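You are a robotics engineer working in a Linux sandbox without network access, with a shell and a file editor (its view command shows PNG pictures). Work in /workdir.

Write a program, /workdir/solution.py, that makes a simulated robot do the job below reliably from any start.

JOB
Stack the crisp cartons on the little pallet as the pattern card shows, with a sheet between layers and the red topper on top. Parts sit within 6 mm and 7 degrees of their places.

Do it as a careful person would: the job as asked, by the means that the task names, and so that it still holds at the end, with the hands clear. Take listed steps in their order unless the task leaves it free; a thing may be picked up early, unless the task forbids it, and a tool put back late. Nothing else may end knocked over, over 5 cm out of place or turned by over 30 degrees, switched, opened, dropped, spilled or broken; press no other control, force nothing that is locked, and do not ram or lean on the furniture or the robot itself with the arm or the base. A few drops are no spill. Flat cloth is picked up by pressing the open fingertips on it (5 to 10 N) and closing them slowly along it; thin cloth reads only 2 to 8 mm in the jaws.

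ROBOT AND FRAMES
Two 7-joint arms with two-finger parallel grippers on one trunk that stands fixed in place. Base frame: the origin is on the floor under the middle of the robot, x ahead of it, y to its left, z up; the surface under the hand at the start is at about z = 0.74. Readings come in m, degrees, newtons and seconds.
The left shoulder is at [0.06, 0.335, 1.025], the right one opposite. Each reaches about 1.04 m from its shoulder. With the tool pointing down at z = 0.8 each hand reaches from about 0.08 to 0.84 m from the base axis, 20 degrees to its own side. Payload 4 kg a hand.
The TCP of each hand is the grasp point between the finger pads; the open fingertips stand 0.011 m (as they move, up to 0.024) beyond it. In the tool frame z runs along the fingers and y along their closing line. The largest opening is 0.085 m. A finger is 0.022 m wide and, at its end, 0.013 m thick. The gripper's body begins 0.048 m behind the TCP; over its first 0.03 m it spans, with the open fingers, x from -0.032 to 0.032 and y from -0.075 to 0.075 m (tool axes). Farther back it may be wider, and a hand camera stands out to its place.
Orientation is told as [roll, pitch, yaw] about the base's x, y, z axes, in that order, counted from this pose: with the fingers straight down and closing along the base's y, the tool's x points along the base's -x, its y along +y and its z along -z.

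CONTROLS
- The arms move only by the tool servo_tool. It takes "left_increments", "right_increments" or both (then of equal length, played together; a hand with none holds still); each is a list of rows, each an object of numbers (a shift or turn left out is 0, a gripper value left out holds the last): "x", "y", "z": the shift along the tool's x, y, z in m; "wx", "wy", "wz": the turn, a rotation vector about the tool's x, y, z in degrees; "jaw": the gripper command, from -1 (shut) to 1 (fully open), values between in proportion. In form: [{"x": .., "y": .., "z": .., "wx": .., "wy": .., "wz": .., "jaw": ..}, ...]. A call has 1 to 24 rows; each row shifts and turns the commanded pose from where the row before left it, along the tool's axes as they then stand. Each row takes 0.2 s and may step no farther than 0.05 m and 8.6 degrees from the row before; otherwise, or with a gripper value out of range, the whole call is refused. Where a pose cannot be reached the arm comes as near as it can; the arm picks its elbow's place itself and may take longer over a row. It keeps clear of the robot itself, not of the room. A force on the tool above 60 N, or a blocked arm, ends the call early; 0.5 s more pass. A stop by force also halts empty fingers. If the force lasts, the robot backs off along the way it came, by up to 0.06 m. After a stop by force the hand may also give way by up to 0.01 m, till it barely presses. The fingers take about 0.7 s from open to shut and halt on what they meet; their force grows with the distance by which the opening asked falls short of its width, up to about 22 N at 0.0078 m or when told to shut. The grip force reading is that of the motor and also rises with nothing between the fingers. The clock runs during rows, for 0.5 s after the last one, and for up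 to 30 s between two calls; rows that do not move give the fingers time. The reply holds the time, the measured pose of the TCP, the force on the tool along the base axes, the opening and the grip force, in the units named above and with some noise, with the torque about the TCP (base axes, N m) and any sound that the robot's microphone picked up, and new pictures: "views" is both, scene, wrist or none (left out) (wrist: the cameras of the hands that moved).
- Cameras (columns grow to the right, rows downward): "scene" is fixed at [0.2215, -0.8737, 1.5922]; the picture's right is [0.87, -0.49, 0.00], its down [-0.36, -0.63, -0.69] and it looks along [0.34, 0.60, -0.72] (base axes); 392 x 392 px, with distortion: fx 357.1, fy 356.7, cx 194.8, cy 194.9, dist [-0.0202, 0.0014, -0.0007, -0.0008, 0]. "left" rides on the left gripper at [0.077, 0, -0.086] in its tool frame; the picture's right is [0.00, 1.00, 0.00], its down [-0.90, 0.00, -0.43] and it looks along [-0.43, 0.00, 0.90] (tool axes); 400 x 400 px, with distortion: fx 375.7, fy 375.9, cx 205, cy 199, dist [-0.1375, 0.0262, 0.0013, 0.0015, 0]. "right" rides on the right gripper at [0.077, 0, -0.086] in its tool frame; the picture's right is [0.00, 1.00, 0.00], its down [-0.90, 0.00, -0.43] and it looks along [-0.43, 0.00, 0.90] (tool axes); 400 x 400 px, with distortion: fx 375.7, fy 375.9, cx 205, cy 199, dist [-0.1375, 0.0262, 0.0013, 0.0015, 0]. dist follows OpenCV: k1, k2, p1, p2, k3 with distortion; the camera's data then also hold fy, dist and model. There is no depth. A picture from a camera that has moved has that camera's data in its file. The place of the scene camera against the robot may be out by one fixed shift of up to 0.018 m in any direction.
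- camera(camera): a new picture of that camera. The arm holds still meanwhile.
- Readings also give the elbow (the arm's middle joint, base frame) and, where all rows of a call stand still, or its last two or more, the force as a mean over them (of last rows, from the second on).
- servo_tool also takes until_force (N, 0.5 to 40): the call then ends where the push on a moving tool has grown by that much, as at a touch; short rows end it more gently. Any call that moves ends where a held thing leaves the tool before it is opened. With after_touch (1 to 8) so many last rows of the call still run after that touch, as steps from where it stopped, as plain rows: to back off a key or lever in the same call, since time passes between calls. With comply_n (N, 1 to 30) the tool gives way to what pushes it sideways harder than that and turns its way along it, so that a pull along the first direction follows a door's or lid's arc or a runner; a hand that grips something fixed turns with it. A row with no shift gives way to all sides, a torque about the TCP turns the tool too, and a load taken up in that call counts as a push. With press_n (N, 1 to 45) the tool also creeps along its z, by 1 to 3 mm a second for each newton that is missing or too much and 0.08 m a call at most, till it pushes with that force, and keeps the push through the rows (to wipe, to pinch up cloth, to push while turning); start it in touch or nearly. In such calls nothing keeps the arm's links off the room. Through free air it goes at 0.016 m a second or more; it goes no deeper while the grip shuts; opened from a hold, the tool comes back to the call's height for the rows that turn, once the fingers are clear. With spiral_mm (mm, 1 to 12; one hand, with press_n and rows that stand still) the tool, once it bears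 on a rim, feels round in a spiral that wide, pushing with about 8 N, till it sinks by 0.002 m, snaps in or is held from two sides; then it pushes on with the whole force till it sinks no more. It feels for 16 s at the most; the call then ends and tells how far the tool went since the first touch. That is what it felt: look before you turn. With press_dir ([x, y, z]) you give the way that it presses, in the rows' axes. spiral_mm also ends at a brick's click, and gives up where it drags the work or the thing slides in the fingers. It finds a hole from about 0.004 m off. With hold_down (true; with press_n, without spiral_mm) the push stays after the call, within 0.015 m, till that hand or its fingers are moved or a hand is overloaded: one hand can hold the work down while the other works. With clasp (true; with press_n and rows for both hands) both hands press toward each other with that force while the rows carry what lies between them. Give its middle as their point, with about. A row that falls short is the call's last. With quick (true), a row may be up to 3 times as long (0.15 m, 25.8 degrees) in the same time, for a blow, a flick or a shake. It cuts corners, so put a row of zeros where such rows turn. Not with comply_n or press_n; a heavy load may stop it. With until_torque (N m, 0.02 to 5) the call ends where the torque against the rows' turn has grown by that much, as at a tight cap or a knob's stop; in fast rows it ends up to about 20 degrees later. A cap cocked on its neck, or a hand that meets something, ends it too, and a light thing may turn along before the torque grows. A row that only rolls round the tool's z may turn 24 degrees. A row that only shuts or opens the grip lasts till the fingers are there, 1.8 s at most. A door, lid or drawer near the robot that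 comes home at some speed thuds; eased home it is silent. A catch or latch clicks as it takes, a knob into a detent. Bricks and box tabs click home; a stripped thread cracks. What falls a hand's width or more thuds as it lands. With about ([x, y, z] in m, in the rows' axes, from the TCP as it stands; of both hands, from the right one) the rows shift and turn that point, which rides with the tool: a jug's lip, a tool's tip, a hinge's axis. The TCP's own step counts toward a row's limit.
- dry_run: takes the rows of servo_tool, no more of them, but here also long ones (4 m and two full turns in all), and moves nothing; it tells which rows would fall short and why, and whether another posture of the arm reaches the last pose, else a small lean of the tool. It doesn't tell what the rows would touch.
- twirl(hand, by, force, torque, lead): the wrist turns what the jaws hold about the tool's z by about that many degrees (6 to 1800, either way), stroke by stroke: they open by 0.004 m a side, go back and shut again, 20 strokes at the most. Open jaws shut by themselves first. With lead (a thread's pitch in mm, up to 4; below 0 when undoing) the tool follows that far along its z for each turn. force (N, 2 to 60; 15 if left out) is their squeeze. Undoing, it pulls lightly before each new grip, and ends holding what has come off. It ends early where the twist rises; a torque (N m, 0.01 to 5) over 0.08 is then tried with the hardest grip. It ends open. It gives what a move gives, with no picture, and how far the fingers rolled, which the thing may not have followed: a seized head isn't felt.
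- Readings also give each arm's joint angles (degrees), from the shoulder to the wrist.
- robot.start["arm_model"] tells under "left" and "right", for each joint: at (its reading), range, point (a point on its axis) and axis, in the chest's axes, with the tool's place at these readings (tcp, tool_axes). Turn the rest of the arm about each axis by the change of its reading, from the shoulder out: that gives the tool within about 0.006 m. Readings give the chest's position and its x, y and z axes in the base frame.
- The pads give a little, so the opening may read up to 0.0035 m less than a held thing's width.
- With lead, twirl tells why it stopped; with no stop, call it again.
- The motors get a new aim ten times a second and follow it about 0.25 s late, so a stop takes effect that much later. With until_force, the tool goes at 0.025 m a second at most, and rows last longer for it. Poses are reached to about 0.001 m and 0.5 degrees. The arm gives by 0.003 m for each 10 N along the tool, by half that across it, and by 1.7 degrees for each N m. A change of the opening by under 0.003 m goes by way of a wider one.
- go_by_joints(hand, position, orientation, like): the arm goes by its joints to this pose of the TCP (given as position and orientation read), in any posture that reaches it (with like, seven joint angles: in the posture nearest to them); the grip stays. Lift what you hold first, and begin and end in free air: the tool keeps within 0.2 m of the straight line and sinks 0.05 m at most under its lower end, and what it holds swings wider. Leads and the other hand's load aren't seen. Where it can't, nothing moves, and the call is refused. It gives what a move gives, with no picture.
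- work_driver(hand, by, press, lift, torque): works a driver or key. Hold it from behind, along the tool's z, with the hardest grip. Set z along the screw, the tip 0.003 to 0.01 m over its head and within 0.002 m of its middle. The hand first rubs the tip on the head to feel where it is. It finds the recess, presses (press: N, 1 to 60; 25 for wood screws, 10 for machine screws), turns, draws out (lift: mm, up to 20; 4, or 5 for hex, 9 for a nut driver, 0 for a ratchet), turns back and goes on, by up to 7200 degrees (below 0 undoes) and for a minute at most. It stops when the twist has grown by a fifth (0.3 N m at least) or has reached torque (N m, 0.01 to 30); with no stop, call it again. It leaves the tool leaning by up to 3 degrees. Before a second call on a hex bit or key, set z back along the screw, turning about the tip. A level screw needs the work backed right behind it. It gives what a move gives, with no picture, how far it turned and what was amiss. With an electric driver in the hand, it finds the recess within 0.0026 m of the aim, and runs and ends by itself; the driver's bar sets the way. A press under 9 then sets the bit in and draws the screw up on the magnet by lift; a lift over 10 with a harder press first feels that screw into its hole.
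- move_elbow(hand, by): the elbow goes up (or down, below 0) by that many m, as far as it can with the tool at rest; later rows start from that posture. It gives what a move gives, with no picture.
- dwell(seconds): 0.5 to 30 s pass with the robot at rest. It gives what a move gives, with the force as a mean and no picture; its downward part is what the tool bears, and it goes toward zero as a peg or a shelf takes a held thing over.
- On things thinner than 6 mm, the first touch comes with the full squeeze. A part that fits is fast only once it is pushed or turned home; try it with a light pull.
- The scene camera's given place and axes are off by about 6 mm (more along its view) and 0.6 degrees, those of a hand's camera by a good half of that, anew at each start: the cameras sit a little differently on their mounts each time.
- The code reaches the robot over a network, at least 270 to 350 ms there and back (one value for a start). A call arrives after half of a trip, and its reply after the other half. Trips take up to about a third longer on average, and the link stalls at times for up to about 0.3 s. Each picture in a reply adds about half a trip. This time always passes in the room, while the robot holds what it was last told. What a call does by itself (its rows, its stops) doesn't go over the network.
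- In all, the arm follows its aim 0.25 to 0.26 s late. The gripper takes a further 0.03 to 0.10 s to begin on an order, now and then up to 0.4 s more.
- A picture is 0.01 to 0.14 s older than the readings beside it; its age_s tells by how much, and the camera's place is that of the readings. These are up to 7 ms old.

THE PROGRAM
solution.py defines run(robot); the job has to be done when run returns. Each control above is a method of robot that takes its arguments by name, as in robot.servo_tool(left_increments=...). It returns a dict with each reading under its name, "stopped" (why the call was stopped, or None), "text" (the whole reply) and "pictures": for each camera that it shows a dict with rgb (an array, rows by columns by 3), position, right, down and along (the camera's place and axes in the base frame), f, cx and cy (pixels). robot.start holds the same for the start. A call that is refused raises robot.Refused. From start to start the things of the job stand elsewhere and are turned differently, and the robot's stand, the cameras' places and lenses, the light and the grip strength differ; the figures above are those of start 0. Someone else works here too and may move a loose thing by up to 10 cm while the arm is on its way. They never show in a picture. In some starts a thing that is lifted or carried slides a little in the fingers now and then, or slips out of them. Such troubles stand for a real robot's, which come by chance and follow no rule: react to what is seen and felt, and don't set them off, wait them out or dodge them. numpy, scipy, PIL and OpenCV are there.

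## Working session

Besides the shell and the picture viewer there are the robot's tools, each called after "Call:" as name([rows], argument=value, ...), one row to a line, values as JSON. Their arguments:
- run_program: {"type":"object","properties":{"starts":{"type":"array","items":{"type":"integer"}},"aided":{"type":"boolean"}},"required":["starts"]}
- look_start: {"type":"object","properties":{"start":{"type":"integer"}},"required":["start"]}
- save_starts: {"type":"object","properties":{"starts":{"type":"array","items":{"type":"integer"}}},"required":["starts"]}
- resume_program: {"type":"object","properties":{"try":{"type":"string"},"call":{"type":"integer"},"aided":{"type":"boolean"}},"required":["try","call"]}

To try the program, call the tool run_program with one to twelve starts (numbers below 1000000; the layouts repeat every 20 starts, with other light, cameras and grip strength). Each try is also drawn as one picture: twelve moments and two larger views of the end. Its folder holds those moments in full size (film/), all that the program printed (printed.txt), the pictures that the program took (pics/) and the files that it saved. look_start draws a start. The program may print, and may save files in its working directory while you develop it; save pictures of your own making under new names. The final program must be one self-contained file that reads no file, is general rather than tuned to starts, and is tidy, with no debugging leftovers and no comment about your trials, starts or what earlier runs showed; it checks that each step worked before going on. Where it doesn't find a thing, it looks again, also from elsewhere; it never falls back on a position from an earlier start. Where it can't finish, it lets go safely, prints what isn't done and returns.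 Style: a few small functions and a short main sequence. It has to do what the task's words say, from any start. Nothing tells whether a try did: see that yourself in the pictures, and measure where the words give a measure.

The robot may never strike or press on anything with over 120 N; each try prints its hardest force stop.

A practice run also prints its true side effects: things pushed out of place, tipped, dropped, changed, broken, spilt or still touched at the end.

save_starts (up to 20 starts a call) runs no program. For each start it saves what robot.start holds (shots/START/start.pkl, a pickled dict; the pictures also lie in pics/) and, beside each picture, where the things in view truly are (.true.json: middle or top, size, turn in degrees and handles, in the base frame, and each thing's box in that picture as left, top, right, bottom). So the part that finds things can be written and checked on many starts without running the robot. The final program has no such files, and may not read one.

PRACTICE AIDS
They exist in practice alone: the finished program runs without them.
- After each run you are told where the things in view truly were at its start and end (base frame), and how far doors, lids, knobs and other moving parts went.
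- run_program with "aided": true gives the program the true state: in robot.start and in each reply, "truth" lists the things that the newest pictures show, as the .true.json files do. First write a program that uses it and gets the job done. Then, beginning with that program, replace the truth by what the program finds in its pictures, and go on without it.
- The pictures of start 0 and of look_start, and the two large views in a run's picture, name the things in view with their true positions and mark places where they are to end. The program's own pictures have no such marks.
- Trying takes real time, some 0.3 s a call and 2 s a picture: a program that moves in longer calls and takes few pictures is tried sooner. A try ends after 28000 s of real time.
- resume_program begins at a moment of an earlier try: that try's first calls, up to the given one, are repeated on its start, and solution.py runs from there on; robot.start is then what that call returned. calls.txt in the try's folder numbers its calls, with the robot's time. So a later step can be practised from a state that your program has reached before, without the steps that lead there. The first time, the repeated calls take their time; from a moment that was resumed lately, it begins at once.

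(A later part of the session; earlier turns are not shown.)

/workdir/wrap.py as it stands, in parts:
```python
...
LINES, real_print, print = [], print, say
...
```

```bash
cd /workdir && cat src_013/[a-z]_*.py > solution.py && python3 -c "import solution; print('ok')" && grep -n truth solution.py; wc -l solution.py; cat wrap.py
```

```text
ok
1136 solution.py


# ================================================================ development only
import pickle, time
np.set_printoptions(precision=1, suppress=True, linewidth=200)
MAX_MISHAPS, MAX_CLOCK, VIEW_CAP = 5, 2200, 20
LOG, STATE = [], {"truth": [], "clock": 0, "n": 0, "t0": time.time()}


CHAOS = None
RNG = None


def chaos(plan):
    STATE["drop"] = None
    if CHAOS is None:
        return False
    kind = plan.thing.kind
    count = STATE.setdefault("drops", [])
    if eval(CHAOS):
        count.append(kind)
        return True


class Spy:
    def __init__(self, robot):
        self.robot, self.start, self.Refused = robot, robot.start, robot.Refused

    def __getattr__(self, name):
        def call(**k):
            key = next((x for x in k if x.endswith("_increments")), None)
            if STATE.get("drop") is not None and name == "servo_tool" and len(k[key]) > 2:
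                rows = [dict(x) for x in k[key]]
                if STATE["drop"] < len(rows):
                    rows[STATE["drop"]]["jaw"] = min(1, 2 * (STATE["width"] + 0.022) / OPEN - 1)
                    k[key] = (rows + [{"x": 0}])[:min(24, STATE["drop"] + 3)]
                    say("  !! test drop in row", STATE["drop"])
                    STATE["drop"] = None
                else:
                    STATE["drop"] -= len(rows)
            r = getattr(self.robot, name)(**k)
            STATE["n"] += 1
            STATE["clock"] = r.get("clock", STATE["clock"])
            if r.get("pictures"):
                STATE["truth"] = r.get("truth", [])
            LOG.append((STATE["n"], name, k, r))
            side = "left" if "left_increments" in k or k.get("hand") == "left" else "right"
            if (r.get("stopped") and "as much as" not in r["stopped"]) or r.get("heard"):
                say("  !!", side, r.get("stopped"), r.get("heard"), r[side + "_position"], r[side + "_grip_width"])
            j = r.get(side + "_joint angles")
            if name == "go_by_joints":
                say("  by joints", side, j)
            if j and STATE["n"] > STATE.get("warned", -99) + 20 and (j[1] < 0 or abs(j[0]) > 120 or abs(j[2]) > 150 or abs(j[6]) > 172 or j[3] > 143):
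                STATE["warned"] = STATE["n"]
                say("  joints", side, j, r[side + "_position"])
            return r
        return call


def say(*a):
    LINES.append(" ".join(map(str, ("[%d %.0fs]" % (STATE["n"], STATE["clock"]), *a))))
    if str(a[0]).startswith(("Look", "Not", "The", "end", "  !!")):
        real_print(LINES[-1][:150])


LINES, real_print, print = [], print, say


def true_error(thing):
    def kind(t):
        w = t["name"].split()
        return w[0] if w[-1] == "carton" else w[-1]
    c = [t for t in STATE["truth"] if kind(t) == thing.kind]
    if not c:
        return None
    t = min(c, key=lambda t: np.linalg.norm(thing.place - t["centre"]))
    p = apply(thing.pose, (0, 0, {"topper": TOPPER_HEIGHT / 2, "pallet": -0.016}.get(thing.kind, 0)))
    per = 90 if thing.kind == "sheet" else 180
    return np.r_[(p - t["centre"]) * 1e3, (angles(thing.pose)[2] - t["yaw"] + per / 2) % per - per / 2, t["tilt"]]


def traced():
    g = globals()
    real = dict(g)

    def locate_(thing, views, others, freedom=resting, **k):
        before = thing.pose
        share = real["locate"](thing, views, others, freedom, **k) if "spread" not in k or True else 0
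        if len(views) <= 2:
            e = inv(before) @ thing.pose
            say("   locate", thing.kind, freedom.__name__, "%.2f" % share, "moved", e[:3, 3] * 1e3, angles(e), "err", true_error(thing))
            LOG.append((STATE["n"], "locate", dict(kind=thing.kind, before=before, after=thing.pose, share=share, free=freedom.__name__,
                        others=[(o.kind, o.pose) for o in others if o is not thing], n=len(views), mount=views[0].camera.mount, grey=views[0].camera.grey), None))
        return share
    g["locate"] = lambda thing, views, others, freedom=resting, spread=None: locate_(thing, views, others, freedom, **({"spread": spread} if spread else {}))

    def pick_up_(bench, plan):
        say("pick", plan.thing.kind, plan.arm.side, "cost %.1f" % plan.cost, plan.thing.place * 1e3, "->", plan.place[:3, 3] * 1e3, "grip", plan.grip[0, 3], angles(plan.grip @ FINGERS_DOWN), plan.opening)
        real["pick_up"](bench, plan)
        if chaos(plan):
            STATE["drop"] = int(RNG.integers(3, 8) if plan.thing.kind == "sheet" else RNG.integers(3, 15))
            STATE["width"] = plan.arm.opening
        say("   held", plan.arm.opening, plan.arm.reading[plan.arm.side + "_gripper_force"])
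    g["pick_up"] = pick_up_

    def follow_(thing, then, pose_then, now):
        before = thing.pose
        alike = real["follow_slide"](thing, then, pose_then, now)
        e = inv(before) @ thing.pose
        say("   follow", thing.kind, "%.2f" % alike, "moved", e[:3, 3] * 1e3, angles(e), "err", true_error(thing))
        LOG.append((STATE["n"], "follow", dict(kind=thing.kind, before=before, after=thing.pose, then=pose_then, mount=now.camera.mount, grey=now.camera.grey), None))
        return alike
    g["follow_slide"] = follow_

    def sits_(thing, view, pose, things):
        ok = real["sits_well"](thing, view, pose, things)
        say("   sits", thing.kind, ok, "err", true_error(Thing(thing.kind, pose)))
        return ok
    g["sits_well"] = sits_

    def recover_(bench):
        STATE["mishaps"] = STATE.get("mishaps", 0) + 1
        if STATE["mishaps"] > MAX_MISHAPS or STATE["clock"] > MAX_CLOCK:
            raise Unfinished("development cap")
        real["recover"](bench)
    g["recover"] = recover_

    update = Bench.update

    def update_(self, views):
        update(self, views)
        if self.missing() and len(views) > VIEW_CAP and self.built:
            raise Unfinished("development cap: %s" % self.missing())
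        say("update: missing", self.missing(), " ".join("%s%d,%d,%d/%d" % (t.kind[0], *t.place * 1e3, angles(t.pose)[2]) for t in self.loose) if self.missing() or self.built else "",
            [(a.camera.mount[:3, 3] * 1e3, angles(a.camera.mount)) for a in self.arms] if not self.built else "")
    Bench.update = update_

    level = Bench.settle_level

    def level_(self, things, top):
        say("LEVEL done", things[0].kind, [true_error(t) for t in things], "real %.0f" % (time.time() - STATE["t0"]))
        level(self, things, top)
    Bench.settle_level = level_


real_run = run


def run(robot):
    global RNG, SEED
    SEED = int(robot.start['pictures']['scene']['rgb'].sum())
    RNG = np.random.default_rng(SEED)
    traced()
    try:
        real_run(Spy(robot))
    finally:
        pickle.dump(LOG, open("log.pkl", "wb"))
        open("full.txt", "w").write("\n".join(LINES))
        say("end, real %.0f" % (time.time() - STATE["t0"]))
```

Call:
run_program(starts=[1000,1021,1042,1063,1084,1105,1126,1147,1168,1189,1210,1231])

```text
start 1000: the program ran to its end; ended at 1160 s after 499 calls; force stops 0; side effects: none; picture: runs/015_start1000/film.png
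truly, at the start (base frame, m): orange crisp carton middle [0.377, 0.033, 0.773], turned -95.0 degrees; orange crisp carton middle [0.486, -0.341, 0.773], turned -89.0 degrees; orange crisp carton middle [0.542, 0.16, 0.773], turned -88.0 degrees; orange crisp carton middle [0.683, 0.047, 0.773], turned -87.0 degrees; tier sheet middle [0.615, -0.18, 0.825], turned -90.0 degrees; green crisp carton middle [0.395, 0.206, 0.773], turned -101.0 degrees; green crisp carton middle [0.561, 0.021, 0.773], turned -85.0 degrees; green crisp carton middle [0.373, -0.51, 0.773], turned -92.0 degrees; green crisp carton middle [0.638, 0.196, 0.773], turned -89.0 degrees; tier sheet middle [0.675, -0.14, 0.825], turned -90.0 degrees; blue crisp carton middle [0.466, 0.03, 0.773], turned -110.0 degrees; blue crisp carton middle [0.391, -0.324, 0.773], turned 116.0 degrees; blue crisp carton middle [0.473, 0.17, 0.773], turned -90.0 degrees; blue crisp carton middle [0.474, -0.504, 0.773], turned -91.0 degrees; display topper middle [0.633, -0.383, 0.775], turned -15.0 degrees; display pallet middle [0.47, -0.16, 0.756], turned -90.0 degrees
truly, at the end (base frame, m): orange crisp carton middle [0.415, -0.187, 0.805], turned -90.0 degrees; orange crisp carton middle [0.498, -0.215, 0.805], turned 180.0 degrees; orange crisp carton middle [0.441, -0.105, 0.805], turned 180.0 degrees; tier sheet middle [0.47, -0.161, 0.839], turned -180.0 degrees; green crisp carton middle [0.498, -0.104, 0.874], turned 179.0 degrees; green crisp carton middle [0.523, -0.188, 0.874], turned -90.0 degrees; green crisp carton middle [0.443, -0.214, 0.874], turned 0.0 degrees; green crisp carton middle [0.414, -0.133, 0.874], turned -90.0 degrees; tier sheet middle [0.47, -0.161, 0.908], turned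 -180.0 degrees; blue crisp carton middle [0.444, -0.105, 0.943], turned 180.0 degrees; blue crisp carton middle [0.497, -0.214, 0.943], turned 180.0 degrees; blue crisp carton middle [0.524, -0.132, 0.943], turned -90.0 degrees; blue crisp carton middle [0.414, -0.187, 0.943], turned 90.0 degrees; display topper middle [0.468, -0.157, 0.993], turned 90.0 degrees; blue taster pack middle [0.47, 0.88, 0.756], turned 1.0 degrees
Looking again: the sheet part left the fingers
The stack is complete.

start 1021: the program ran to its end; ended at 1132 s after 496 calls; force stops 0; side effects: none; picture: runs/015_start1021/film.png
truly, at the start (base frame, m): orange crisp carton middle [0.287, 0.019, 0.773], turned -98.0 degrees; orange crisp carton middle [0.362, -0.362, 0.773], turned -89.0 degrees; orange crisp carton middle [0.443, 0.213, 0.773], turned -86.0 degrees; orange crisp carton middle [0.534, 0.036, 0.773], turned -87.0 degrees; tier sheet middle [0.515, -0.18, 0.825], turned -90.0 degrees; green crisp carton middle [0.275, 0.214, 0.773], turned -103.0 degrees; green crisp carton middle [0.45, 0.085, 0.773], turned -88.0 degrees; green crisp carton middle [0.291, -0.534, 0.773], turned -77.0 degrees; green crisp carton middle [0.526, 0.203, 0.773], turned -99.0 degrees; tier sheet middle [0.575, -0.14, 0.825], turned -90.0 degrees; blue crisp carton middle [0.364, 0.045, 0.773], turned -89.0 degrees; blue crisp carton middle [0.284, -0.358, 0.773], turned -101.0 degrees; blue crisp carton middle [0.366, 0.182, 0.773], turned -84.0 degrees; blue crisp carton middle [0.384, -0.534, 0.773], turned -95.0 degrees; display topper middle [0.548, -0.434, 0.775], turned -99.0 degrees; display pallet middle [0.37, -0.16, 0.756], turned -90.0 degrees
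truly, at the end (base frame, m): orange crisp carton middle [0.397, -0.214, 0.805], turned -179.0 degrees; orange crisp carton middle [0.315, -0.187, 0.805], turned 90.0 degrees; orange crisp carton middle [0.343, -0.106, 0.805], turned 0.0 degrees; green crisp carton middle [0.344, -0.215, 0.874], turned 0.0 degrees; green crisp carton middle [0.316, -0.132, 0.874], turned -90.0 degrees; tier sheet middle [0.37, -0.163, 0.908], turned -180.0 degrees; blue crisp carton middle [0.398, -0.216, 0.943], turned -180.0 degrees; blue crisp carton middle [0.425, -0.136, 0.943], turned -90.0 degrees; blue crisp carton middle [0.343, -0.106, 0.943], turned 0.0 degrees; blue crisp carton middle [0.315, -0.188, 0.943], turned 90.0 degrees; display topper middle [0.369, -0.16, 0.993], turned 90.0 degrees
The stack is complete.

start 1042: the program ran to its end; ended at 1060 s after 450 calls; force stops 0; side effects: none; picture: runs/015_start1042/film.png
truly, at the start (base frame, m): orange crisp carton middle [0.387, 0.147, 0.773], turned -86.0 degrees; orange crisp carton middle [0.464, -0.266, 0.773], turned -99.0 degrees; orange crisp carton middle [0.558, 0.264, 0.773], turned -91.0 degrees; orange crisp carton middle [0.688, 0.111, 0.773], turned -99.0 degrees; tier sheet middle [0.615, -0.08, 0.825], turned -90.0 degrees; green crisp carton middle [0.382, 0.296, 0.773], turned -96.0 degrees; green crisp carton middle [0.597, 0.116, 0.773], turned -109.0 degrees; green crisp carton middle [0.37, -0.414, 0.773], turned -88.0 degrees; green crisp carton middle [0.664, 0.269, 0.773], turned -62.0 degrees; tier sheet middle [0.675, -0.04, 0.825], turned -90.0 degrees; blue crisp carton middle [0.473, 0.124, 0.773], turned -81.0 degrees; blue crisp carton middle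 [0.371, -0.253, 0.773], turned -88.0 degrees; blue crisp carton middle [0.464, 0.335, 0.773], turned -103.0 degrees; blue crisp carton middle [0.475, -0.418, 0.773], turned -80.0 degrees; display topper middle [0.642, -0.31, 0.775], turned -62.0 degrees; display pallet middle [0.47, -0.06, 0.756], turned -90.0 degrees
truly, at the end (base frame, m): orange crisp carton middle [0.416, -0.086, 0.805], turned -90.0 degrees; orange crisp carton middle [0.444, -0.004, 0.805], turned 0.0 degrees; orange crisp carton middle [0.497, -0.113, 0.805], turned 0.0 degrees; green crisp carton middle [0.441, -0.114, 0.874], turned 0.0 degrees; green crisp carton middle [0.526, -0.087, 0.874], turned 90.0 degrees; green crisp carton middle [0.416, -0.031, 0.874], turned -90.0 degrees; tier sheet middle [0.468, -0.06, 0.908], turned -180.0 degrees; blue crisp carton middle [0.444, -0.004, 0.943], turned 180.0 degrees; blue crisp carton middle [0.5, -0.113, 0.943], turned 180.0 degrees; blue crisp carton middle [0.416, -0.087, 0.943], turned -90.0 degrees; blue crisp carton middle [0.525, -0.032, 0.943], turned 90.0 degrees; display topper middle [0.47, -0.059, 0.993], turned 90.0 degrees
The stack is complete.

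start 1063: the program ran to its end; ended at 1034 s after 437 calls; force stops 0; side effects: none; picture: runs/015_start1063/film.png
truly, at the start (base frame, m): orange crisp carton middle [0.326, -0.032, 0.773], turned -56.0 degrees; orange crisp carton middle [0.416, -0.4, 0.773], turned -82.0 degrees; orange crisp carton middle [0.496, 0.183, 0.773], turned -92.0 degrees; orange crisp carton middle [0.62, -0.018, 0.773], turned -83.0 degrees; tier sheet middle [0.565, -0.23, 0.825], turned -90.0 degrees; green crisp carton middle [0.343, 0.103, 0.773], turned -104.0 degrees; green crisp carton middle [0.511, 0.024, 0.773], turned -77.0 degrees; green crisp carton middle [0.347, -0.543, 0.773], turned -95.0 degrees; green crisp carton middle [0.611, 0.161, 0.773], turned -110.0 degrees; tier sheet middle [0.625, -0.19, 0.825], turned -90.0 degrees; blue crisp carton middle [0.427, -0.013, 0.773], turned -83.0 degrees; blue crisp carton middle [0.325, -0.386, 0.773], turned -86.0 degrees; blue crisp carton middle [0.425, 0.124, 0.773], turned -93.0 degrees; blue crisp carton middle [0.426, -0.579, 0.773], turned -84.0 degrees; display topper middle [0.563, -0.489, 0.775], turned -91.0 degrees; display pallet middle [0.42, -0.21, 0.756], turned -90.0 degrees
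truly, at the end (base frame, m): orange crisp carton middle [0.474, -0.182, 0.805], turned 90.0 degrees; orange crisp carton middle [0.364, -0.238, 0.805], turned -90.0 degrees; orange crisp carton middle [0.393, -0.155, 0.805], turned 180.0 degrees; tier sheet middle [0.421, -0.211, 0.839], turned 180.0 degrees; green crisp carton middle [0.393, -0.264, 0.874], turned 179.0 degrees; green crisp carton middle [0.475, -0.236, 0.874], turned -90.0 degrees; green crisp carton middle [0.447, -0.155, 0.874], turned 179.0 degrees; green crisp carton middle [0.364, -0.183, 0.874], turned -90.0 degrees; blue crisp carton middle [0.393, -0.154, 0.943], turned -180.0 degrees; blue crisp carton middle [0.474, -0.182, 0.943], turned -90.0 degrees; display topper middle [0.418, -0.21, 0.993], turned -90.0 degrees
The stack is complete.

start 1084: the program ran to its end; ended at 1123 s after 461 calls; force stops 0; side effects: none; picture: runs/015_start1084/film.png
truly, at the start (base frame, m): orange crisp carton middle [0.299, 0.028, 0.773], turned -89.0 degrees; orange crisp carton middle [0.378, -0.357, 0.773], turned -78.0 degrees; orange crisp carton middle [0.454, 0.161, 0.773], turned -73.0 degrees; orange crisp carton middle [0.564, 0.024, 0.773], turned -82.0 degrees; tier sheet middle [0.515, -0.18, 0.825], turned -90.0 degrees; green crisp carton middle [0.48, 0.017, 0.773], turned -92.0 degrees; green crisp carton middle [0.286, -0.504, 0.773], turned -102.0 degrees; green crisp carton middle [0.567, 0.205, 0.773], turned -74.0 degrees; tier sheet middle [0.575, -0.14, 0.825], turned -90.0 degrees; blue crisp carton middle [0.385, 0.014, 0.773], turned -85.0 degrees; blue crisp carton middle [0.282, -0.352, 0.773], turned -72.0 degrees; blue crisp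 carton middle [0.366, 0.206, 0.773], turned -81.0 degrees; blue crisp carton middle [0.378, -0.485, 0.773], turned -88.0 degrees; display topper middle [0.529, -0.465, 0.775], turned -95.0 degrees; display pallet middle [0.37, -0.16, 0.756], turned -90.0 degrees; pattern card middle [0.788, 0.165, 0.873], turned -95.0 degrees
truly, at the end (base frame, m): orange crisp carton middle [0.344, -0.106, 0.805], turned 1.0 degrees; orange crisp carton middle [0.398, -0.215, 0.805], turned -179.0 degrees; orange crisp carton middle [0.316, -0.188, 0.805], turned -90.0 degrees; tier sheet middle [0.369, -0.161, 0.839], turned -180.0 degrees; green crisp carton middle [0.426, -0.187, 0.874], turned -90.0 degrees; green crisp carton middle [0.341, -0.215, 0.874], turned 0.0 degrees; green crisp carton middle [0.316, -0.134, 0.874], turned -90.0 degrees; tier sheet middle [0.371, -0.162, 0.908], turned -180.0 degrees; blue crisp carton middle [0.316, -0.188, 0.943], turned -89.0 degrees; blue crisp carton middle [0.425, -0.131, 0.943], turned -90.0 degrees; blue crisp carton middle [0.344, -0.105, 0.943], turned 0.0 degrees; blue crisp carton middle [0.398, -0.215, 0.943], turned 0.0 degrees; display topper middle [0.371, -0.161, 0.993], turned 90.0 degrees; leaflet middle [0.76, -0.455, 0.873], turned -89.0 degrees
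Looking again: the orange part isn't where it was
The stack is complete.

start 1105: the program ran to its end; ended at 1037 s after 461 calls; force stops 0; side effects: none; picture: runs/015_start1105/film.png
truly, at the start (base frame, m): orange crisp carton middle [0.286, 0.043, 0.773], turned -90.0 degrees; orange crisp carton middle [0.376, -0.365, 0.773], turned -99.0 degrees; orange crisp carton middle [0.458, 0.166, 0.773], turned -89.0 degrees; orange crisp carton middle [0.548, 0.021, 0.773], turned -74.0 degrees; tier sheet middle [0.515, -0.18, 0.825], turned -90.0 degrees; green crisp carton middle [0.266, 0.166, 0.773], turned -92.0 degrees; green crisp carton middle [0.455, 0.036, 0.773], turned -92.0 degrees; green crisp carton middle [0.298, -0.51, 0.773], turned -84.0 degrees; green crisp carton middle [0.576, 0.158, 0.773], turned -122.0 degrees; tier sheet middle [0.575, -0.14, 0.825], turned -90.0 degrees; blue crisp carton middle [0.365, 0.034, 0.773], turned -87.0 degrees; blue crisp carton middle [0.285, -0.379, 0.773], turned -77.0 degrees; blue crisp carton middle [0.365, 0.184, 0.773], turned -83.0 degrees; blue crisp carton middle [0.386, -0.489, 0.773], turned -94.0 degrees; display topper middle [0.57, -0.395, 0.775], turned -82.0 degrees; display pallet middle [0.37, -0.16, 0.756], turned -90.0 degrees
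truly, at the end (base frame, m): orange crisp carton middle [0.398, -0.214, 0.805], turned -179.0 degrees; orange crisp carton middle [0.316, -0.188, 0.805], turned 90.0 degrees; orange crisp carton middle [0.343, -0.105, 0.805], turned 0.0 degrees; tier sheet middle [0.37, -0.16, 0.839], turned -180.0 degrees; green crisp carton middle [0.425, -0.186, 0.874], turned -90.0 degrees; green crisp carton middle [0.342, -0.215, 0.874], turned 0.0 degrees; green crisp carton middle [0.316, -0.131, 0.874], turned -89.0 degrees; tier sheet middle [0.37, -0.16, 0.908], turned -180.0 degrees; blue crisp carton middle [0.397, -0.214, 0.943], turned -180.0 degrees; blue crisp carton middle [0.425, -0.131, 0.943], turned -90.0 degrees; blue crisp carton middle [0.343, -0.106, 0.943], turned 0.0 degrees; blue crisp carton middle [0.315, -0.187, 0.943], turned 90.0 degrees; display topper middle [0.37, -0.16, 0.993], turned 90.0 degrees; blue taster pack middle [0.37, 0.88, 0.756], turned 1.0 degrees
The stack is complete.

start 1126: the program ran to its end; ended at 1411 s after 552 calls; force stops 0; side effects: none; picture: runs/015_start1126/film.png
truly, at the start (base frame, m): orange crisp carton middle [0.321, -0.008, 0.773], turned -87.0 degrees; orange crisp carton middle [0.436, -0.401, 0.773], turned -92.0 degrees; orange crisp carton middle [0.517, 0.167, 0.773], turned -89.0 degrees; orange crisp carton middle [0.618, -0.002, 0.773], turned -91.0 degrees; tier sheet middle [0.565, -0.23, 0.825], turned -90.0 degrees; green crisp carton middle [0.356, 0.138, 0.773], turned -91.0 degrees; green crisp carton middle [0.54, -0.022, 0.773], turned -78.0 degrees; green crisp carton middle [0.33, -0.53, 0.773], turned -77.0 degrees; green crisp carton middle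 [0.632, 0.145, 0.773], turned -75.0 degrees; tier sheet middle [0.625, -0.19, 0.825], turned -90.0 degrees; blue crisp carton middle [0.448, -0.032, 0.773], turned -97.0 degrees; blue crisp carton middle [0.325, -0.386, 0.773], turned -51.0 degrees; blue crisp carton middle [0.448, 0.137, 0.773], turned -89.0 degrees; blue crisp carton middle [0.422, -0.55, 0.773], turned -82.0 degrees; display topper middle [0.579, -0.516, 0.775], turned -89.0 degrees; display pallet middle [0.42, -0.21, 0.756], turned -90.0 degrees
truly, at the end (base frame, m): orange crisp carton middle [0.392, -0.155, 0.805], turned 0.0 degrees; orange crisp carton middle [0.475, -0.183, 0.805], turned 90.0 degrees; orange crisp carton middle [0.366, -0.237, 0.805], turned -90.0 degrees; orange crisp carton middle [0.447, -0.264, 0.805], turned 0.0 degrees; tier sheet middle [0.42, -0.21, 0.839], turned -180.0 degrees; green crisp carton middle [0.448, -0.155, 0.874], turned -180.0 degrees; green crisp carton middle [0.475, -0.237, 0.874], turned -90.0 degrees; green crisp carton middle [0.392, -0.264, 0.874], turned 0.0 degrees; green crisp carton middle [0.366, -0.182, 0.874], turned -90.0 degrees; tier sheet middle [0.421, -0.21, 0.908], turned -180.0 degrees; blue crisp carton middle [0.395, -0.154, 0.943], turned 180.0 degrees; blue crisp carton middle [0.476, -0.182, 0.943], turned -90.0 degrees; blue crisp carton middle [0.366, -0.238, 0.943], turned 90.0 degrees; display topper middle [0.42, -0.211, 0.993], turned -90.0 degrees
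Looking again: a orange part wasn't found
Looking again: the topper part left the fingers
The stack is complete.

start 1147: the program ran to its end; ended at 1013 s after 437 calls; force stops 0; side effects: none; picture: runs/015_start1147/film.png
truly, at the start (base frame, m): orange crisp carton middle [0.327, -0.024, 0.773], turned -95.0 degrees; orange crisp carton middle [0.416, -0.395, 0.773], turned -96.0 degrees; orange crisp carton middle [0.513, 0.126, 0.773], turned -79.0 degrees; orange crisp carton middle [0.622, -0.008, 0.773], turned -85.0 degrees; tier sheet middle [0.565, -0.23, 0.825], turned -90.0 degrees; green crisp carton middle [0.327, 0.106, 0.773], turned -137.0 degrees; green crisp carton middle [0.523, -0.011, 0.773], turned 112.0 degrees; green crisp carton middle [0.349, -0.551, 0.773], turned -95.0 degrees; green crisp carton middle [0.622, 0.158, 0.773], turned -67.0 degrees; tier sheet middle [0.625, -0.19, 0.825], turned -90.0 degrees; blue crisp carton middle [0.424, -0.023, 0.773], turned -96.0 degrees; blue crisp carton middle [0.33, -0.4, 0.773], turned -80.0 degrees; blue crisp carton middle [0.427, 0.136, 0.773], turned -93.0 degrees; blue crisp carton middle [0.432, -0.522, 0.773], turned -84.0 degrees; display topper middle [0.578, -0.489, 0.775], turned -82.0 degrees; display pallet middle [0.42, -0.21, 0.756], turned -90.0 degrees
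truly, at the end (base frame, m): orange crisp carton middle [0.365, -0.237, 0.805], turned 90.0 degrees; orange crisp carton middle [0.391, -0.156, 0.805], turned 0.0 degrees; orange crisp carton middle [0.474, -0.181, 0.805], turned -90.0 degrees; tier sheet middle [0.421, -0.211, 0.839], turned -180.0 degrees; green crisp carton middle [0.448, -0.156, 0.874], turned -180.0 degrees; green crisp carton middle [0.392, -0.265, 0.874], turned -180.0 degrees; green crisp carton middle [0.474, -0.236, 0.874], turned -90.0 degrees; green crisp carton middle [0.365, -0.184, 0.874], turned -90.0 degrees; blue crisp carton middle [0.447, -0.265, 0.943], turned 180.0 degrees; blue crisp carton middle [0.392, -0.156, 0.943], turned 0.0 degrees; blue crisp carton middle [0.474, -0.182, 0.943], turned -90.0 degrees; blue crisp carton middle [0.365, -0.237, 0.943], turned 90.0 degrees; display topper middle [0.419, -0.209, 0.993], turned -90.0 degrees
The stack is complete.

start 1168: the program ran to its end; ended at 1074 s after 451 calls; force stops 0; side effects: none; picture: runs/015_start1168/film.png
truly, at the start (base frame, m): orange crisp carton middle [0.292, 0.025, 0.773], turned -86.0 degrees; orange crisp carton middle [0.367, -0.341, 0.773], turned -84.0 degrees; orange crisp carton middle [0.456, 0.168, 0.773], turned -98.0 degrees; orange crisp carton middle [0.543, 0.018, 0.773], turned -88.0 degrees; tier sheet middle [0.515, -0.18, 0.825], turned -90.0 degrees; green crisp carton middle [0.272, 0.211, 0.773], turned -98.0 degrees; green crisp carton middle [0.459, 0.033, 0.773], turned 98.0 degrees; green crisp carton middle [0.271, -0.472, 0.773], turned -87.0 degrees; green crisp carton middle [0.556, 0.19, 0.773], turned -107.0 degrees; tier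 sheet middle [0.575, -0.14, 0.825], turned -90.0 degrees; blue crisp carton middle [0.369, 0.044, 0.773], turned -95.0 degrees; blue crisp carton middle [0.271, -0.326, 0.773], turned -98.0 degrees; blue crisp carton middle [0.367, 0.197, 0.773], turned -74.0 degrees; blue crisp carton middle [0.361, -0.501, 0.773], turned -95.0 degrees; display topper middle [0.518, -0.429, 0.775], turned -88.0 degrees; display pallet middle [0.37, -0.16, 0.756], turned -90.0 degrees
truly, at the end (base frame, m): orange crisp carton middle [0.4, -0.216, 0.805], turned 0.0 degrees; orange crisp carton middle [0.342, -0.106, 0.805], turned 0.0 degrees; orange crisp carton middle [0.315, -0.189, 0.805], turned -90.0 degrees; tier sheet middle [0.37, -0.162, 0.839], turned -180.0 degrees; green crisp carton middle [0.343, -0.216, 0.874], turned -180.0 degrees; green crisp carton middle [0.426, -0.188, 0.874], turned 90.0 degrees; green crisp carton middle [0.315, -0.134, 0.874], turned -90.0 degrees; tier sheet middle [0.37, -0.162, 0.908], turned 180.0 degrees; blue crisp carton middle [0.398, -0.216, 0.943], turned -180.0 degrees; blue crisp carton middle [0.344, -0.106, 0.943], turned 0.0 degrees; blue crisp carton middle [0.316, -0.187, 0.943], turned -90.0 degrees; blue crisp carton middle [0.426, -0.132, 0.943], turned 90.0 degrees; display topper middle [0.37, -0.161, 0.993], turned 90.0 degrees; blue taster pack middle [0.37, 0.88, 0.756], turned 1.0 degrees
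The stack is complete.

start 1189: the program ran to its end; ended at 1785 s after 599 calls; force stops 0; side effects: none; picture: runs/015_start1189/film.png
truly, at the start (base frame, m): orange crisp carton middle [0.342, 0.074, 0.773], turned -97.0 degrees; orange crisp carton middle [0.415, -0.287, 0.773], turned -90.0 degrees; orange crisp carton middle [0.494, 0.258, 0.773], turned -94.0 degrees; orange crisp carton middle [0.631, 0.091, 0.773], turned -80.0 degrees; tier sheet middle [0.565, -0.13, 0.825], turned -90.0 degrees; green crisp carton middle [0.348, 0.256, 0.773], turned -87.0 degrees; green crisp carton middle [0.5, 0.099, 0.773], turned -93.0 degrees; green crisp carton middle [0.323, -0.487, 0.773], turned -102.0 degrees; green crisp carton middle [0.604, 0.266, 0.773], turned -14.0 degrees; tier sheet middle [0.625, -0.09, 0.825], turned -90.0 degrees; blue crisp carton middle [0.423, 0.08, 0.773], turned -89.0 degrees; blue crisp carton middle [0.318, -0.29, 0.773], turned -96.0 degrees; blue crisp carton middle [0.423, 0.22, 0.773], turned -90.0 degrees; blue crisp carton middle [0.425, -0.473, 0.773], turned -85.0 degrees; display topper middle [0.583, -0.371, 0.775], turned 19.0 degrees; display pallet middle [0.42, -0.11, 0.756], turned -90.0 degrees
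truly, at the end (base frame, m): orange crisp carton middle [0.474, -0.082, 0.805], turned -90.0 degrees; orange crisp carton middle [0.393, -0.054, 0.805], turned 0.0 degrees; orange crisp carton middle [0.445, -0.164, 0.805], turned 0.0 degrees; orange crisp carton middle [0.365, -0.137, 0.805], turned 91.0 degrees; tier sheet middle [0.42, -0.112, 0.839], turned 180.0 degrees; green crisp carton middle [0.364, -0.082, 0.874], turned -90.0 degrees; green crisp carton middle [0.393, -0.165, 0.874], turned -180.0 degrees; green crisp carton middle [0.358, -0.458, 0.773], turned -77.0 degrees; green crisp carton middle [0.474, -0.137, 0.874], turned -90.0 degrees; tier sheet middle [0.625, -0.09, 0.825], turned -90.0 degrees; blue crisp carton middle [0.423, 0.08, 0.773], turned -89.0 degrees; blue crisp carton middle [0.318, -0.29, 0.773], turned -96.0 degrees; blue crisp carton middle [0.423, 0.22, 0.773], turned -90.0 degrees; blue crisp carton middle [0.425, -0.473, 0.773], turned -85.0 degrees; display topper middle [0.583, -0.371, 0.775], turned 19.0 degrees
Looking again: the orange part isn't where it was
Looking again: the orange part isn't where it was
Looking again: the green part left the fingers
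Looking again: no way was found to bring a green part
Looking again: no way was found to bring a green part
Looking again: no way was found to bring a green part
Looking again: no way was found to bring a green part
Looking again: no way was found to bring a green part
Looking again: no way was found to bring a green part
Looking again: no way was found to bring a green part
Looking again: no way was found to bring a green part
Looking again: no way was found to bring a green part
Not done: the green level and all above it; no way was found to bring a green part

start 1210: the program ran to its end; ended at 1300 s after 563 calls; force stops 0; side effects: none; picture: runs/015_start1210/film.png
truly, at the start (base frame, m): orange crisp carton middle [0.313, 0.043, 0.773], turned -93.0 degrees; orange crisp carton middle [0.415, -0.355, 0.773], turned -99.0 degrees; orange crisp carton middle [0.501, 0.174, 0.773], turned -91.0 degrees; orange crisp carton middle [0.618, 0.037, 0.773], turned -115.0 degrees; tier sheet middle [0.565, -0.18, 0.825], turned -90.0 degrees; green crisp carton middle [0.334, 0.2, 0.773], turned -74.0 degrees; green crisp carton middle [0.507, 0.026, 0.773], turned -82.0 degrees; green crisp carton middle [0.312, -0.51, 0.773], turned -90.0 degrees; green crisp carton middle [0.606, 0.183, 0.773], turned 79.0 degrees; tier sheet middle [0.625, -0.14, 0.825], turned -90.0 degrees; blue crisp carton middle [0.413, 0.027, 0.773], turned -88.0 degrees; blue crisp carton middle [0.321, -0.39, 0.773], turned -91.0 degrees; blue crisp carton middle [0.419, 0.164, 0.773], turned -94.0 degrees; blue crisp carton middle [0.428, -0.508, 0.773], turned -89.0 degrees; display topper middle [0.58, -0.433, 0.775], turned -89.0 degrees; display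 pallet middle [0.42, -0.16, 0.756], turned -90.0 degrees
truly, at the end (base frame, m): orange crisp carton middle [0.449, -0.215, 0.805], turned -180.0 degrees; orange crisp carton middle [0.366, -0.188, 0.805], turned 90.0 degrees; orange crisp carton middle [0.475, -0.133, 0.805], turned -90.0 degrees; orange crisp carton middle [0.394, -0.107, 0.805], turned 0.0 degrees; tier sheet middle [0.421, -0.162, 0.839], turned -180.0 degrees; green crisp carton middle [0.391, -0.215, 0.874], turned -180.0 degrees; green crisp carton middle [0.475, -0.186, 0.874], turned -90.0 degrees; green crisp carton middle [0.446, -0.106, 0.874], turned 1.0 degrees; green crisp carton middle [0.364, -0.133, 0.874], turned 90.0 degrees; tier sheet middle [0.423, -0.16, 0.908], turned -180.0 degrees; blue crisp carton middle [0.366, -0.188, 0.943], turned -90.0 degrees; blue crisp carton middle [0.476, -0.132, 0.943], turned -90.0 degrees; blue crisp carton middle [0.391, -0.105, 0.943], turned 1.0 degrees; display topper middle [0.42, -0.159, 0.993], turned 90.0 degrees
Looking again: the green part wasn't gripped as meant
Looking again: the sheet part left the fingers
The stack is complete.

start 1231: the program ran to its end; ended at 1074 s after 461 calls; force stops 0; side effects: none; picture: runs/015_start1231/film.png
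truly, at the start (base frame, m): orange crisp carton middle [0.386, 0.014, 0.773], turned -108.0 degrees; orange crisp carton middle [0.472, -0.353, 0.773], turned -106.0 degrees; orange crisp carton middle [0.558, 0.177, 0.773], turned -84.0 degrees; orange crisp carton middle [0.644, 0.023, 0.773], turned -101.0 degrees; tier sheet middle [0.615, -0.18, 0.825], turned -90.0 degrees; green crisp carton middle [0.384, 0.16, 0.773], turned -86.0 degrees; green crisp carton middle [0.563, 0.037, 0.773], turned -96.0 degrees; green crisp carton middle [0.4, -0.543, 0.773], turned -94.0 degrees; green crisp carton middle [0.674, 0.157, 0.773], turned -88.0 degrees; tier sheet middle [0.675, -0.14, 0.825], turned -90.0 degrees; blue crisp carton middle [0.476, 0.018, 0.773], turned -98.0 degrees; blue crisp carton middle [0.379, -0.334, 0.773], turned -93.0 degrees; blue crisp carton middle [0.477, 0.189, 0.773], turned -79.0 degrees; blue crisp carton middle [0.477, -0.536, 0.773], turned -91.0 degrees; display topper middle [0.627, -0.396, 0.775], turned -85.0 degrees; display pallet middle [0.47, -0.16, 0.756], turned -90.0 degrees
truly, at the end (base frame, m): orange crisp carton middle [0.498, -0.214, 0.805], turned -179.0 degrees; orange crisp carton middle [0.416, -0.187, 0.805], turned -90.0 degrees; orange crisp carton middle [0.444, -0.105, 0.805], turned 0.0 degrees; tier sheet middle [0.469, -0.16, 0.839], turned -180.0 degrees; green crisp carton middle [0.526, -0.187, 0.874], turned -90.0 degrees; green crisp carton middle [0.443, -0.214, 0.874], turned -180.0 degrees; green crisp carton middle [0.416, -0.132, 0.874], turned -90.0 degrees; tier sheet middle [0.471, -0.16, 0.908], turned -180.0 degrees; blue crisp carton middle [0.416, -0.188, 0.943], turned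 -90.0 degrees; blue crisp carton middle [0.498, -0.214, 0.943], turned 0.0 degrees; blue crisp carton middle [0.445, -0.105, 0.943], turned 0.0 degrees; blue crisp carton middle [0.525, -0.132, 0.943], turned 90.0 degrees; display topper middle [0.471, -0.159, 0.993], turned 90.0 degrees; blue taster pack middle [0.47, 0.88, 0.756], turned 1.0 degrees
The stack is complete.
```

View /workdir/runs/015_start1189/film.png

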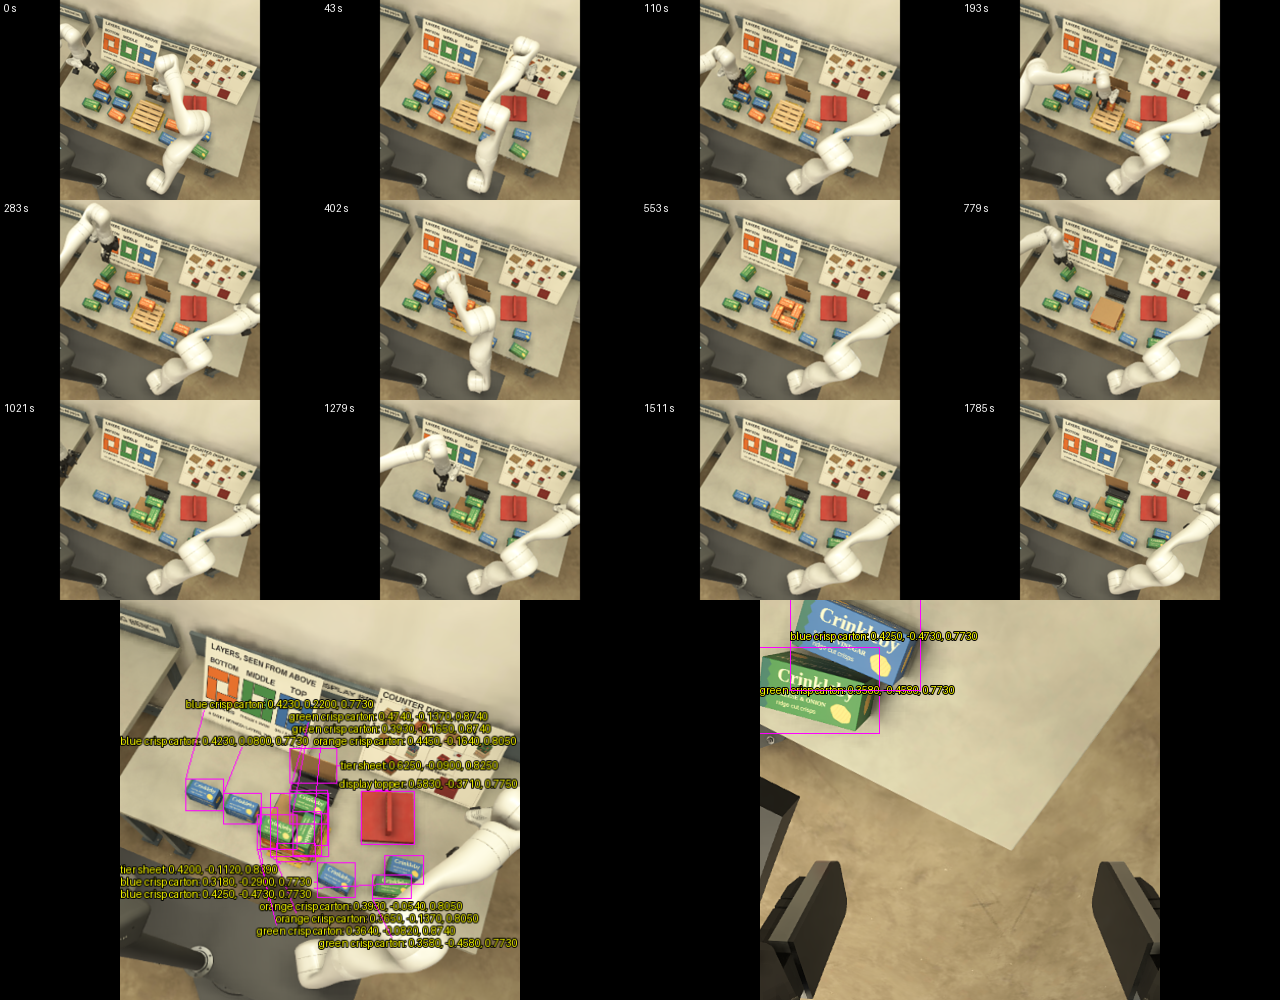

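```bash
cd /workdir && cat t3.py | head -60; cat t22.py; cat t23.py; cat dev.py; cat ed.py
```

```text
# planner on true layouts
from dev import *
from tr import truth,start
np.set_printoptions(precision=2,suppress=True,linewidth=200)
class R: pass
for s in (map(int,sys.argv[1:]) if sys.argv[1:] else range(20)):
    r=R(); r.start=start(s); b=Bench(r); t0=time.time()
    for t in truth(s):
        k=kindof(t)
        if k not in STOCK: continue
        x,y,z=t['centre']
        th=Thing(k,frame(x,y,{'pallet':.772,'topper':.74}.get(k,z),roll=90*(k=='sheet'),yaw=t['yaw']))
        if not any(overlap(th,o) for o in b.things): (b.built if k=='pallet' else b.loose).append(th)
    out=[]
    for kind,places,top in pattern(frame(*b.built[0].place)):
        c=b.of(kind); done=[]
        if kind=='sheet':
            th=min(c,key=lambda t:t.place[0]); th.pose=places[0]; b.settle_level([th],top); continue
        places=places[:len(c)]
        while places:
            p=next_plan(b,c,places)
            if p is None:
                p=making_room(b,c,places[0]); out.append('ROOM'); p.thing.pose=p.place; continue
            out.append('%s%s%.1f%s%s'%(kind[0],p.arm.side[0].upper(),p.cost,'s'*int(abs(p.grip[0,3])>0),'l'*int(p.grip[2,2]>-.99)))
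            p.thing.pose=p.place; c.remove(p.thing); done.append(p.thing); places=places[1:]
        b.settle_level(done,top)
    print(s,' '.join(out),'%.0fs'%(time.time()-t0))
from dev import *
def fallen_case(d):
    """views of the last survey, known things (from truth-free log), truth of the fallen one"""
    txt=open(d+'/full.txt').read().split('\n')
    line=[l for l in txt if 'left the fingers' in l][-1]
    n=int(line[1:].split()[0]); kind=line.split('the ')[1].split()[0]
    L=pickle.load(open(d+'/log.pkl','rb'))
    cams={}
    pics={}
    for m,name,k,r in L:
        if r and r.get('pictures'): last=list(r['pictures'])[0]
        if name=='locate':
            c=cams.setdefault(last,Camera()); c.mount=k['mount']; c.greys=[k['grey']]*8
    up=[l for l in txt if 'update' in l][1]
    import re
    nums=[[float(x) for x in a.split(',')] for a in re.findall(r'array\(\[(.*?)\]\)',up)]
    for h,i in (('right',0),('left',2)):
        if h not in cams:
            cams[h]=Camera(); cams[h].mount=frame(*np.array(nums[i])/1e3,*nums[i+1])
    V=[];T=[]
    for m,name,k,r in L:
        if r and r.get('pictures'):
            if m>n:
                h=list(r['pictures'])[0]; V.append(mkview(r,h,cams))
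                for t in r['truth']:
                    if t not in T: T.append(t)
    for m,name,k,r in L[::-1]:
        if r and r.get('pictures') and m<=n:
            for t in r['truth']:
                if t['centre'][2]<.9 and kindof(t)!=kind or t['tilt']==0 and t['centre'][2]>.8 and min(abs(t['centre'][2]-z) for z in (.805,.839,.874))<.0015:
                    if not any(o['name']==t['name'] and np.linalg.norm(np.subtract(o['centre'],t['centre']))<.05 for o in T) and kindof(t) in ('pallet',): T.append(t)
    U=[]
    for t in T:
        if kindof(t) in SHAPES and not any(o['name']==t['name'] and np.linalg.norm(np.subtract(o['centre'],t['centre']))<.01 for o in U): U.append(t)
    odd=[t for t in U if kindof(t)==kind and (t['tilt'] not in ((0,90) if kind=='sheet' else (0,)) or (kind!='sheet' and min(abs(t['centre'][2]-z) for z in (.773,.805,.874,.943))>.003))]
    others=[]
    for t in U:
        if t in odd: continue
        k=kindof(t); x,y,z=t['centre']; z+={'topper':-.0355,'pallet':.016}.get(k,0)
        others.append(Thing(k,frame(x,y,z,roll=t['tilt'] if k=='sheet' else 0,yaw=t['yaw'])))
    return kind,V,others,odd
CASES=['runs/013_start513']+sorted(glob.glob('runs/014*'))
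if __name__=='__main__':
    ims=[]
    for d in CASES:
        kind,V,others,odd=fallen_case(d)
        print(d,kind,len(V),len(others),[(t['centre'],t['yaw'],t['tilt'],t['foot_top_z']) for t in odd])
        if odd:
            v=min(V,key=lambda v:np.linalg.norm(v.project(np.array(odd[0]['centre']))-(200,170)))
            im=v.lens['rgb'][...,::-1].copy(); cv2.putText(im,d[-3:],(3,20),0,.7,(255,0,255),2); ims.append(im)
    mont(ims,'v/m.png',5,0.75)
from t22 import *
import dev
np.set_printoptions(precision=1,suppress=True,linewidth=200)
CS=[(d,*fallen_case(d)) for d in CASES if '617' not in d]
for cfg in eval(sys.argv[1]):
  dev.STRAT,dev.ITER,dev.POP,dev.REC,dev.MUT=cfg; good=0; t0=time.time(); line=''
  for d,kind,V,others,odd in CS:
    V=V[:12]; t=odd[-1]
    F=list(strays(kind,V,others,3))
    out=[]
    for th in F:
        e0=np.linalg.norm(th.place-t['centre'])*1e3
        fit([th],V,others,(10,8,6,5),free)
        s=locate(th,V,others,free,(0.008,)*3+(0.1,)*3)
        e=np.linalg.norm(th.place-t['centre'])*1e3
        out.append((round(float(s),2),round(float(th.score),2),round(e0),round(float(e),1)))
    ok=[o[0]>.75 and o[3]<3 for o in out]; good+=sum(ok); line+=' %s:%d'%(d[-3:],sum(ok))
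    if not any(ok) or any(o[0]>.72 and o[3]>3 for o in out): print('   ',d[-3:],kind,t['tilt'],out)
  print(cfg,good,line,'%.0f s'%(time.time()-t0),flush=True)
import pickle,glob,time,sys
for f in sorted(glob.glob('/workdir/src/[abcd]_*.py')): exec(open(f).read())
from mont import mont
def mkview(r,h,cams):
    return View(r['pictures'][h],cams[h],frame(*r[h+'_position'],*r[h+'_orientation'])@FINGERS_DOWN,r[h+'_grip_width'])
def load(d):
    L=pickle.load(open(d+'/log.pkl','rb')); cams={'left':Camera(),'right':Camera()}
    V=[mkview(r,h,cams) for t,h,r in L[1:] if r['pictures']]
    T=[]
    for t,h,r in L:
        for x in r.get('truth',[]):
            if not any(o['name']==x['name'] and np.linalg.norm(np.subtract(o['centre'],x['centre']))<.01 for o in T): T.append(x)
    return V,cams,T
def kindof(t):
    w=t['name'].split()
    return w[0] if w[-1]=='carton' else w[-1]
def err(th,T):
    c=[t for t in T if kindof(t)==th.kind]
    t=min(c,key=lambda t:np.linalg.norm(th.place[:2]-t['centre'][:2]))
    yaw=np.degrees(np.arctan2(th.pose[1,0],th.pose[0,0]))
    return np.r_[(th.place[:2]-t['centre'][:2])*1e3,(yaw-t['yaw']+90)%180-90]
def draw(v,things,scale=2):
    im=cv2.resize(v.lens['rgb'][...,::-1],None,fx=scale,fy=scale,interpolation=cv2.INTER_CUBIC)
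    for th in things:
        m,s=visible_edges(th,v,boxes_of(things,but=th))
        if not len(m): continue
        n,o=edge_offsets(v,m,s,2.5)
        for a,b,oo in zip(v.project(m-.25*s),v.project(m+.25*s),o):
            cv2.line(im,*[tuple(np.int32(((q+.5)*scale-.5)*16)) for q in (a,b)],(0,255,0) if abs(oo)<1.3 else (255,0,255),1,cv2.LINE_AA,4)
    return im
def locs(d,free=None,kind=None):
    L=pickle.load(open(d+'/log.pkl','rb')); P=[]; out=[]
    for n,name,k,r in L:
        if r and r.get('pictures'): P.append((n,r))
        if name=='locate' and free in (None,k['free']) and kind in (None,k['kind']):
            V=[]
            for m,r in P[-k['n']:]:
                h=list(r['pictures'])[0]; c=Camera(); c.mount=k['mount']; c.greys=[k['grey']]*8
                V.append(mkview(r,h,{h:c})); V[-1].reply=r; V[-1].side=h
            out.append((n,k,V))
    return out
def follows(d):
    L=pickle.load(open(d+'/log.pkl','rb')); out=[]; then=None; prev=None
    for n,name,k,r in L:
        if r and r.get('pictures'):
            h=list(r['pictures'])[0]; w=r[h+'_grip_width']
            if w<.052 and (prev is None or prev>.052): then=r
            prev=w; now=r
        if name=='follow':
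            c=Camera(); c.mount=k['mount']; c.greys=[k['grey']]*8
            V=[mkview(x,h,{h:c}) for x in (then,now)]; V[0].reply=then; V[1].reply=now
            out.append((n,k,*V))
    return out
def calls(d,a,b):
    for n,name,k,r in pickle.load(open(d+'/log.pkl','rb')):
        if r and a<=n<=b:
            h='left' if 'left_increments' in k else 'right'
            print(n,h[0],len(k.get(h+'_increments',[])),{x:y for x,y in k.items() if 'incr' not in x},r[h+'_position'],r[h+'_orientation'],r[h+'_grip_width'],r[h+'_gripper_force'],r[h+'_force'],(r['stopped'] or '')[:60],r.get('heard',''))
class Replay:
    """Bench whose looks come from a log."""
    def __init__(s,d):
        s.L=[r for n,name,k,r in pickle.load(open(d+'/log.pkl','rb')) if r and r.get('pictures')]
        s.start=s.L[0]; s.i=0; s.T=[]
        for r in s.L[:16]:
            for x in r.get('truth',[]):
                if not any(o['name']==x['name'] and np.linalg.norm(np.subtract(o['centre'],x['centre']))<.01 for o in s.T): s.T.append(x)
        s.bench=b=Bench(s); s.V=[]
        def look_from(arm,*a):
            r=s.L[s.i]; s.i+=1; assert arm.side in r['pictures'],'no such picture'
            s.V.append(mkview(r,arm.side,{arm.side:arm.camera})); s.V[-1].reply=r; return s.V[-1]
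        b.look_from=look_from
        for a in b.arms: a.set_fingers=lambda o:None
def sub(f,a,b,n=1):
    s=open(f).read(); assert s.count(a)>=1,(f,a); open(f,'w').write(s.replace(a,b) if n==0 else s.replace(a,b,n))
def between(f,a,b,new):
    s=open(f).read(); i=s.index(a); j=s.index(b,i) if b else len(s); open(f,'w').write(s[:i]+new+s[j:])
A,B,C,D=['/workdir/src/'+x for x in('a_geom.py','b_vision.py','c_motion.py','d_job.py')]
W='/workdir/wrap.py'
```

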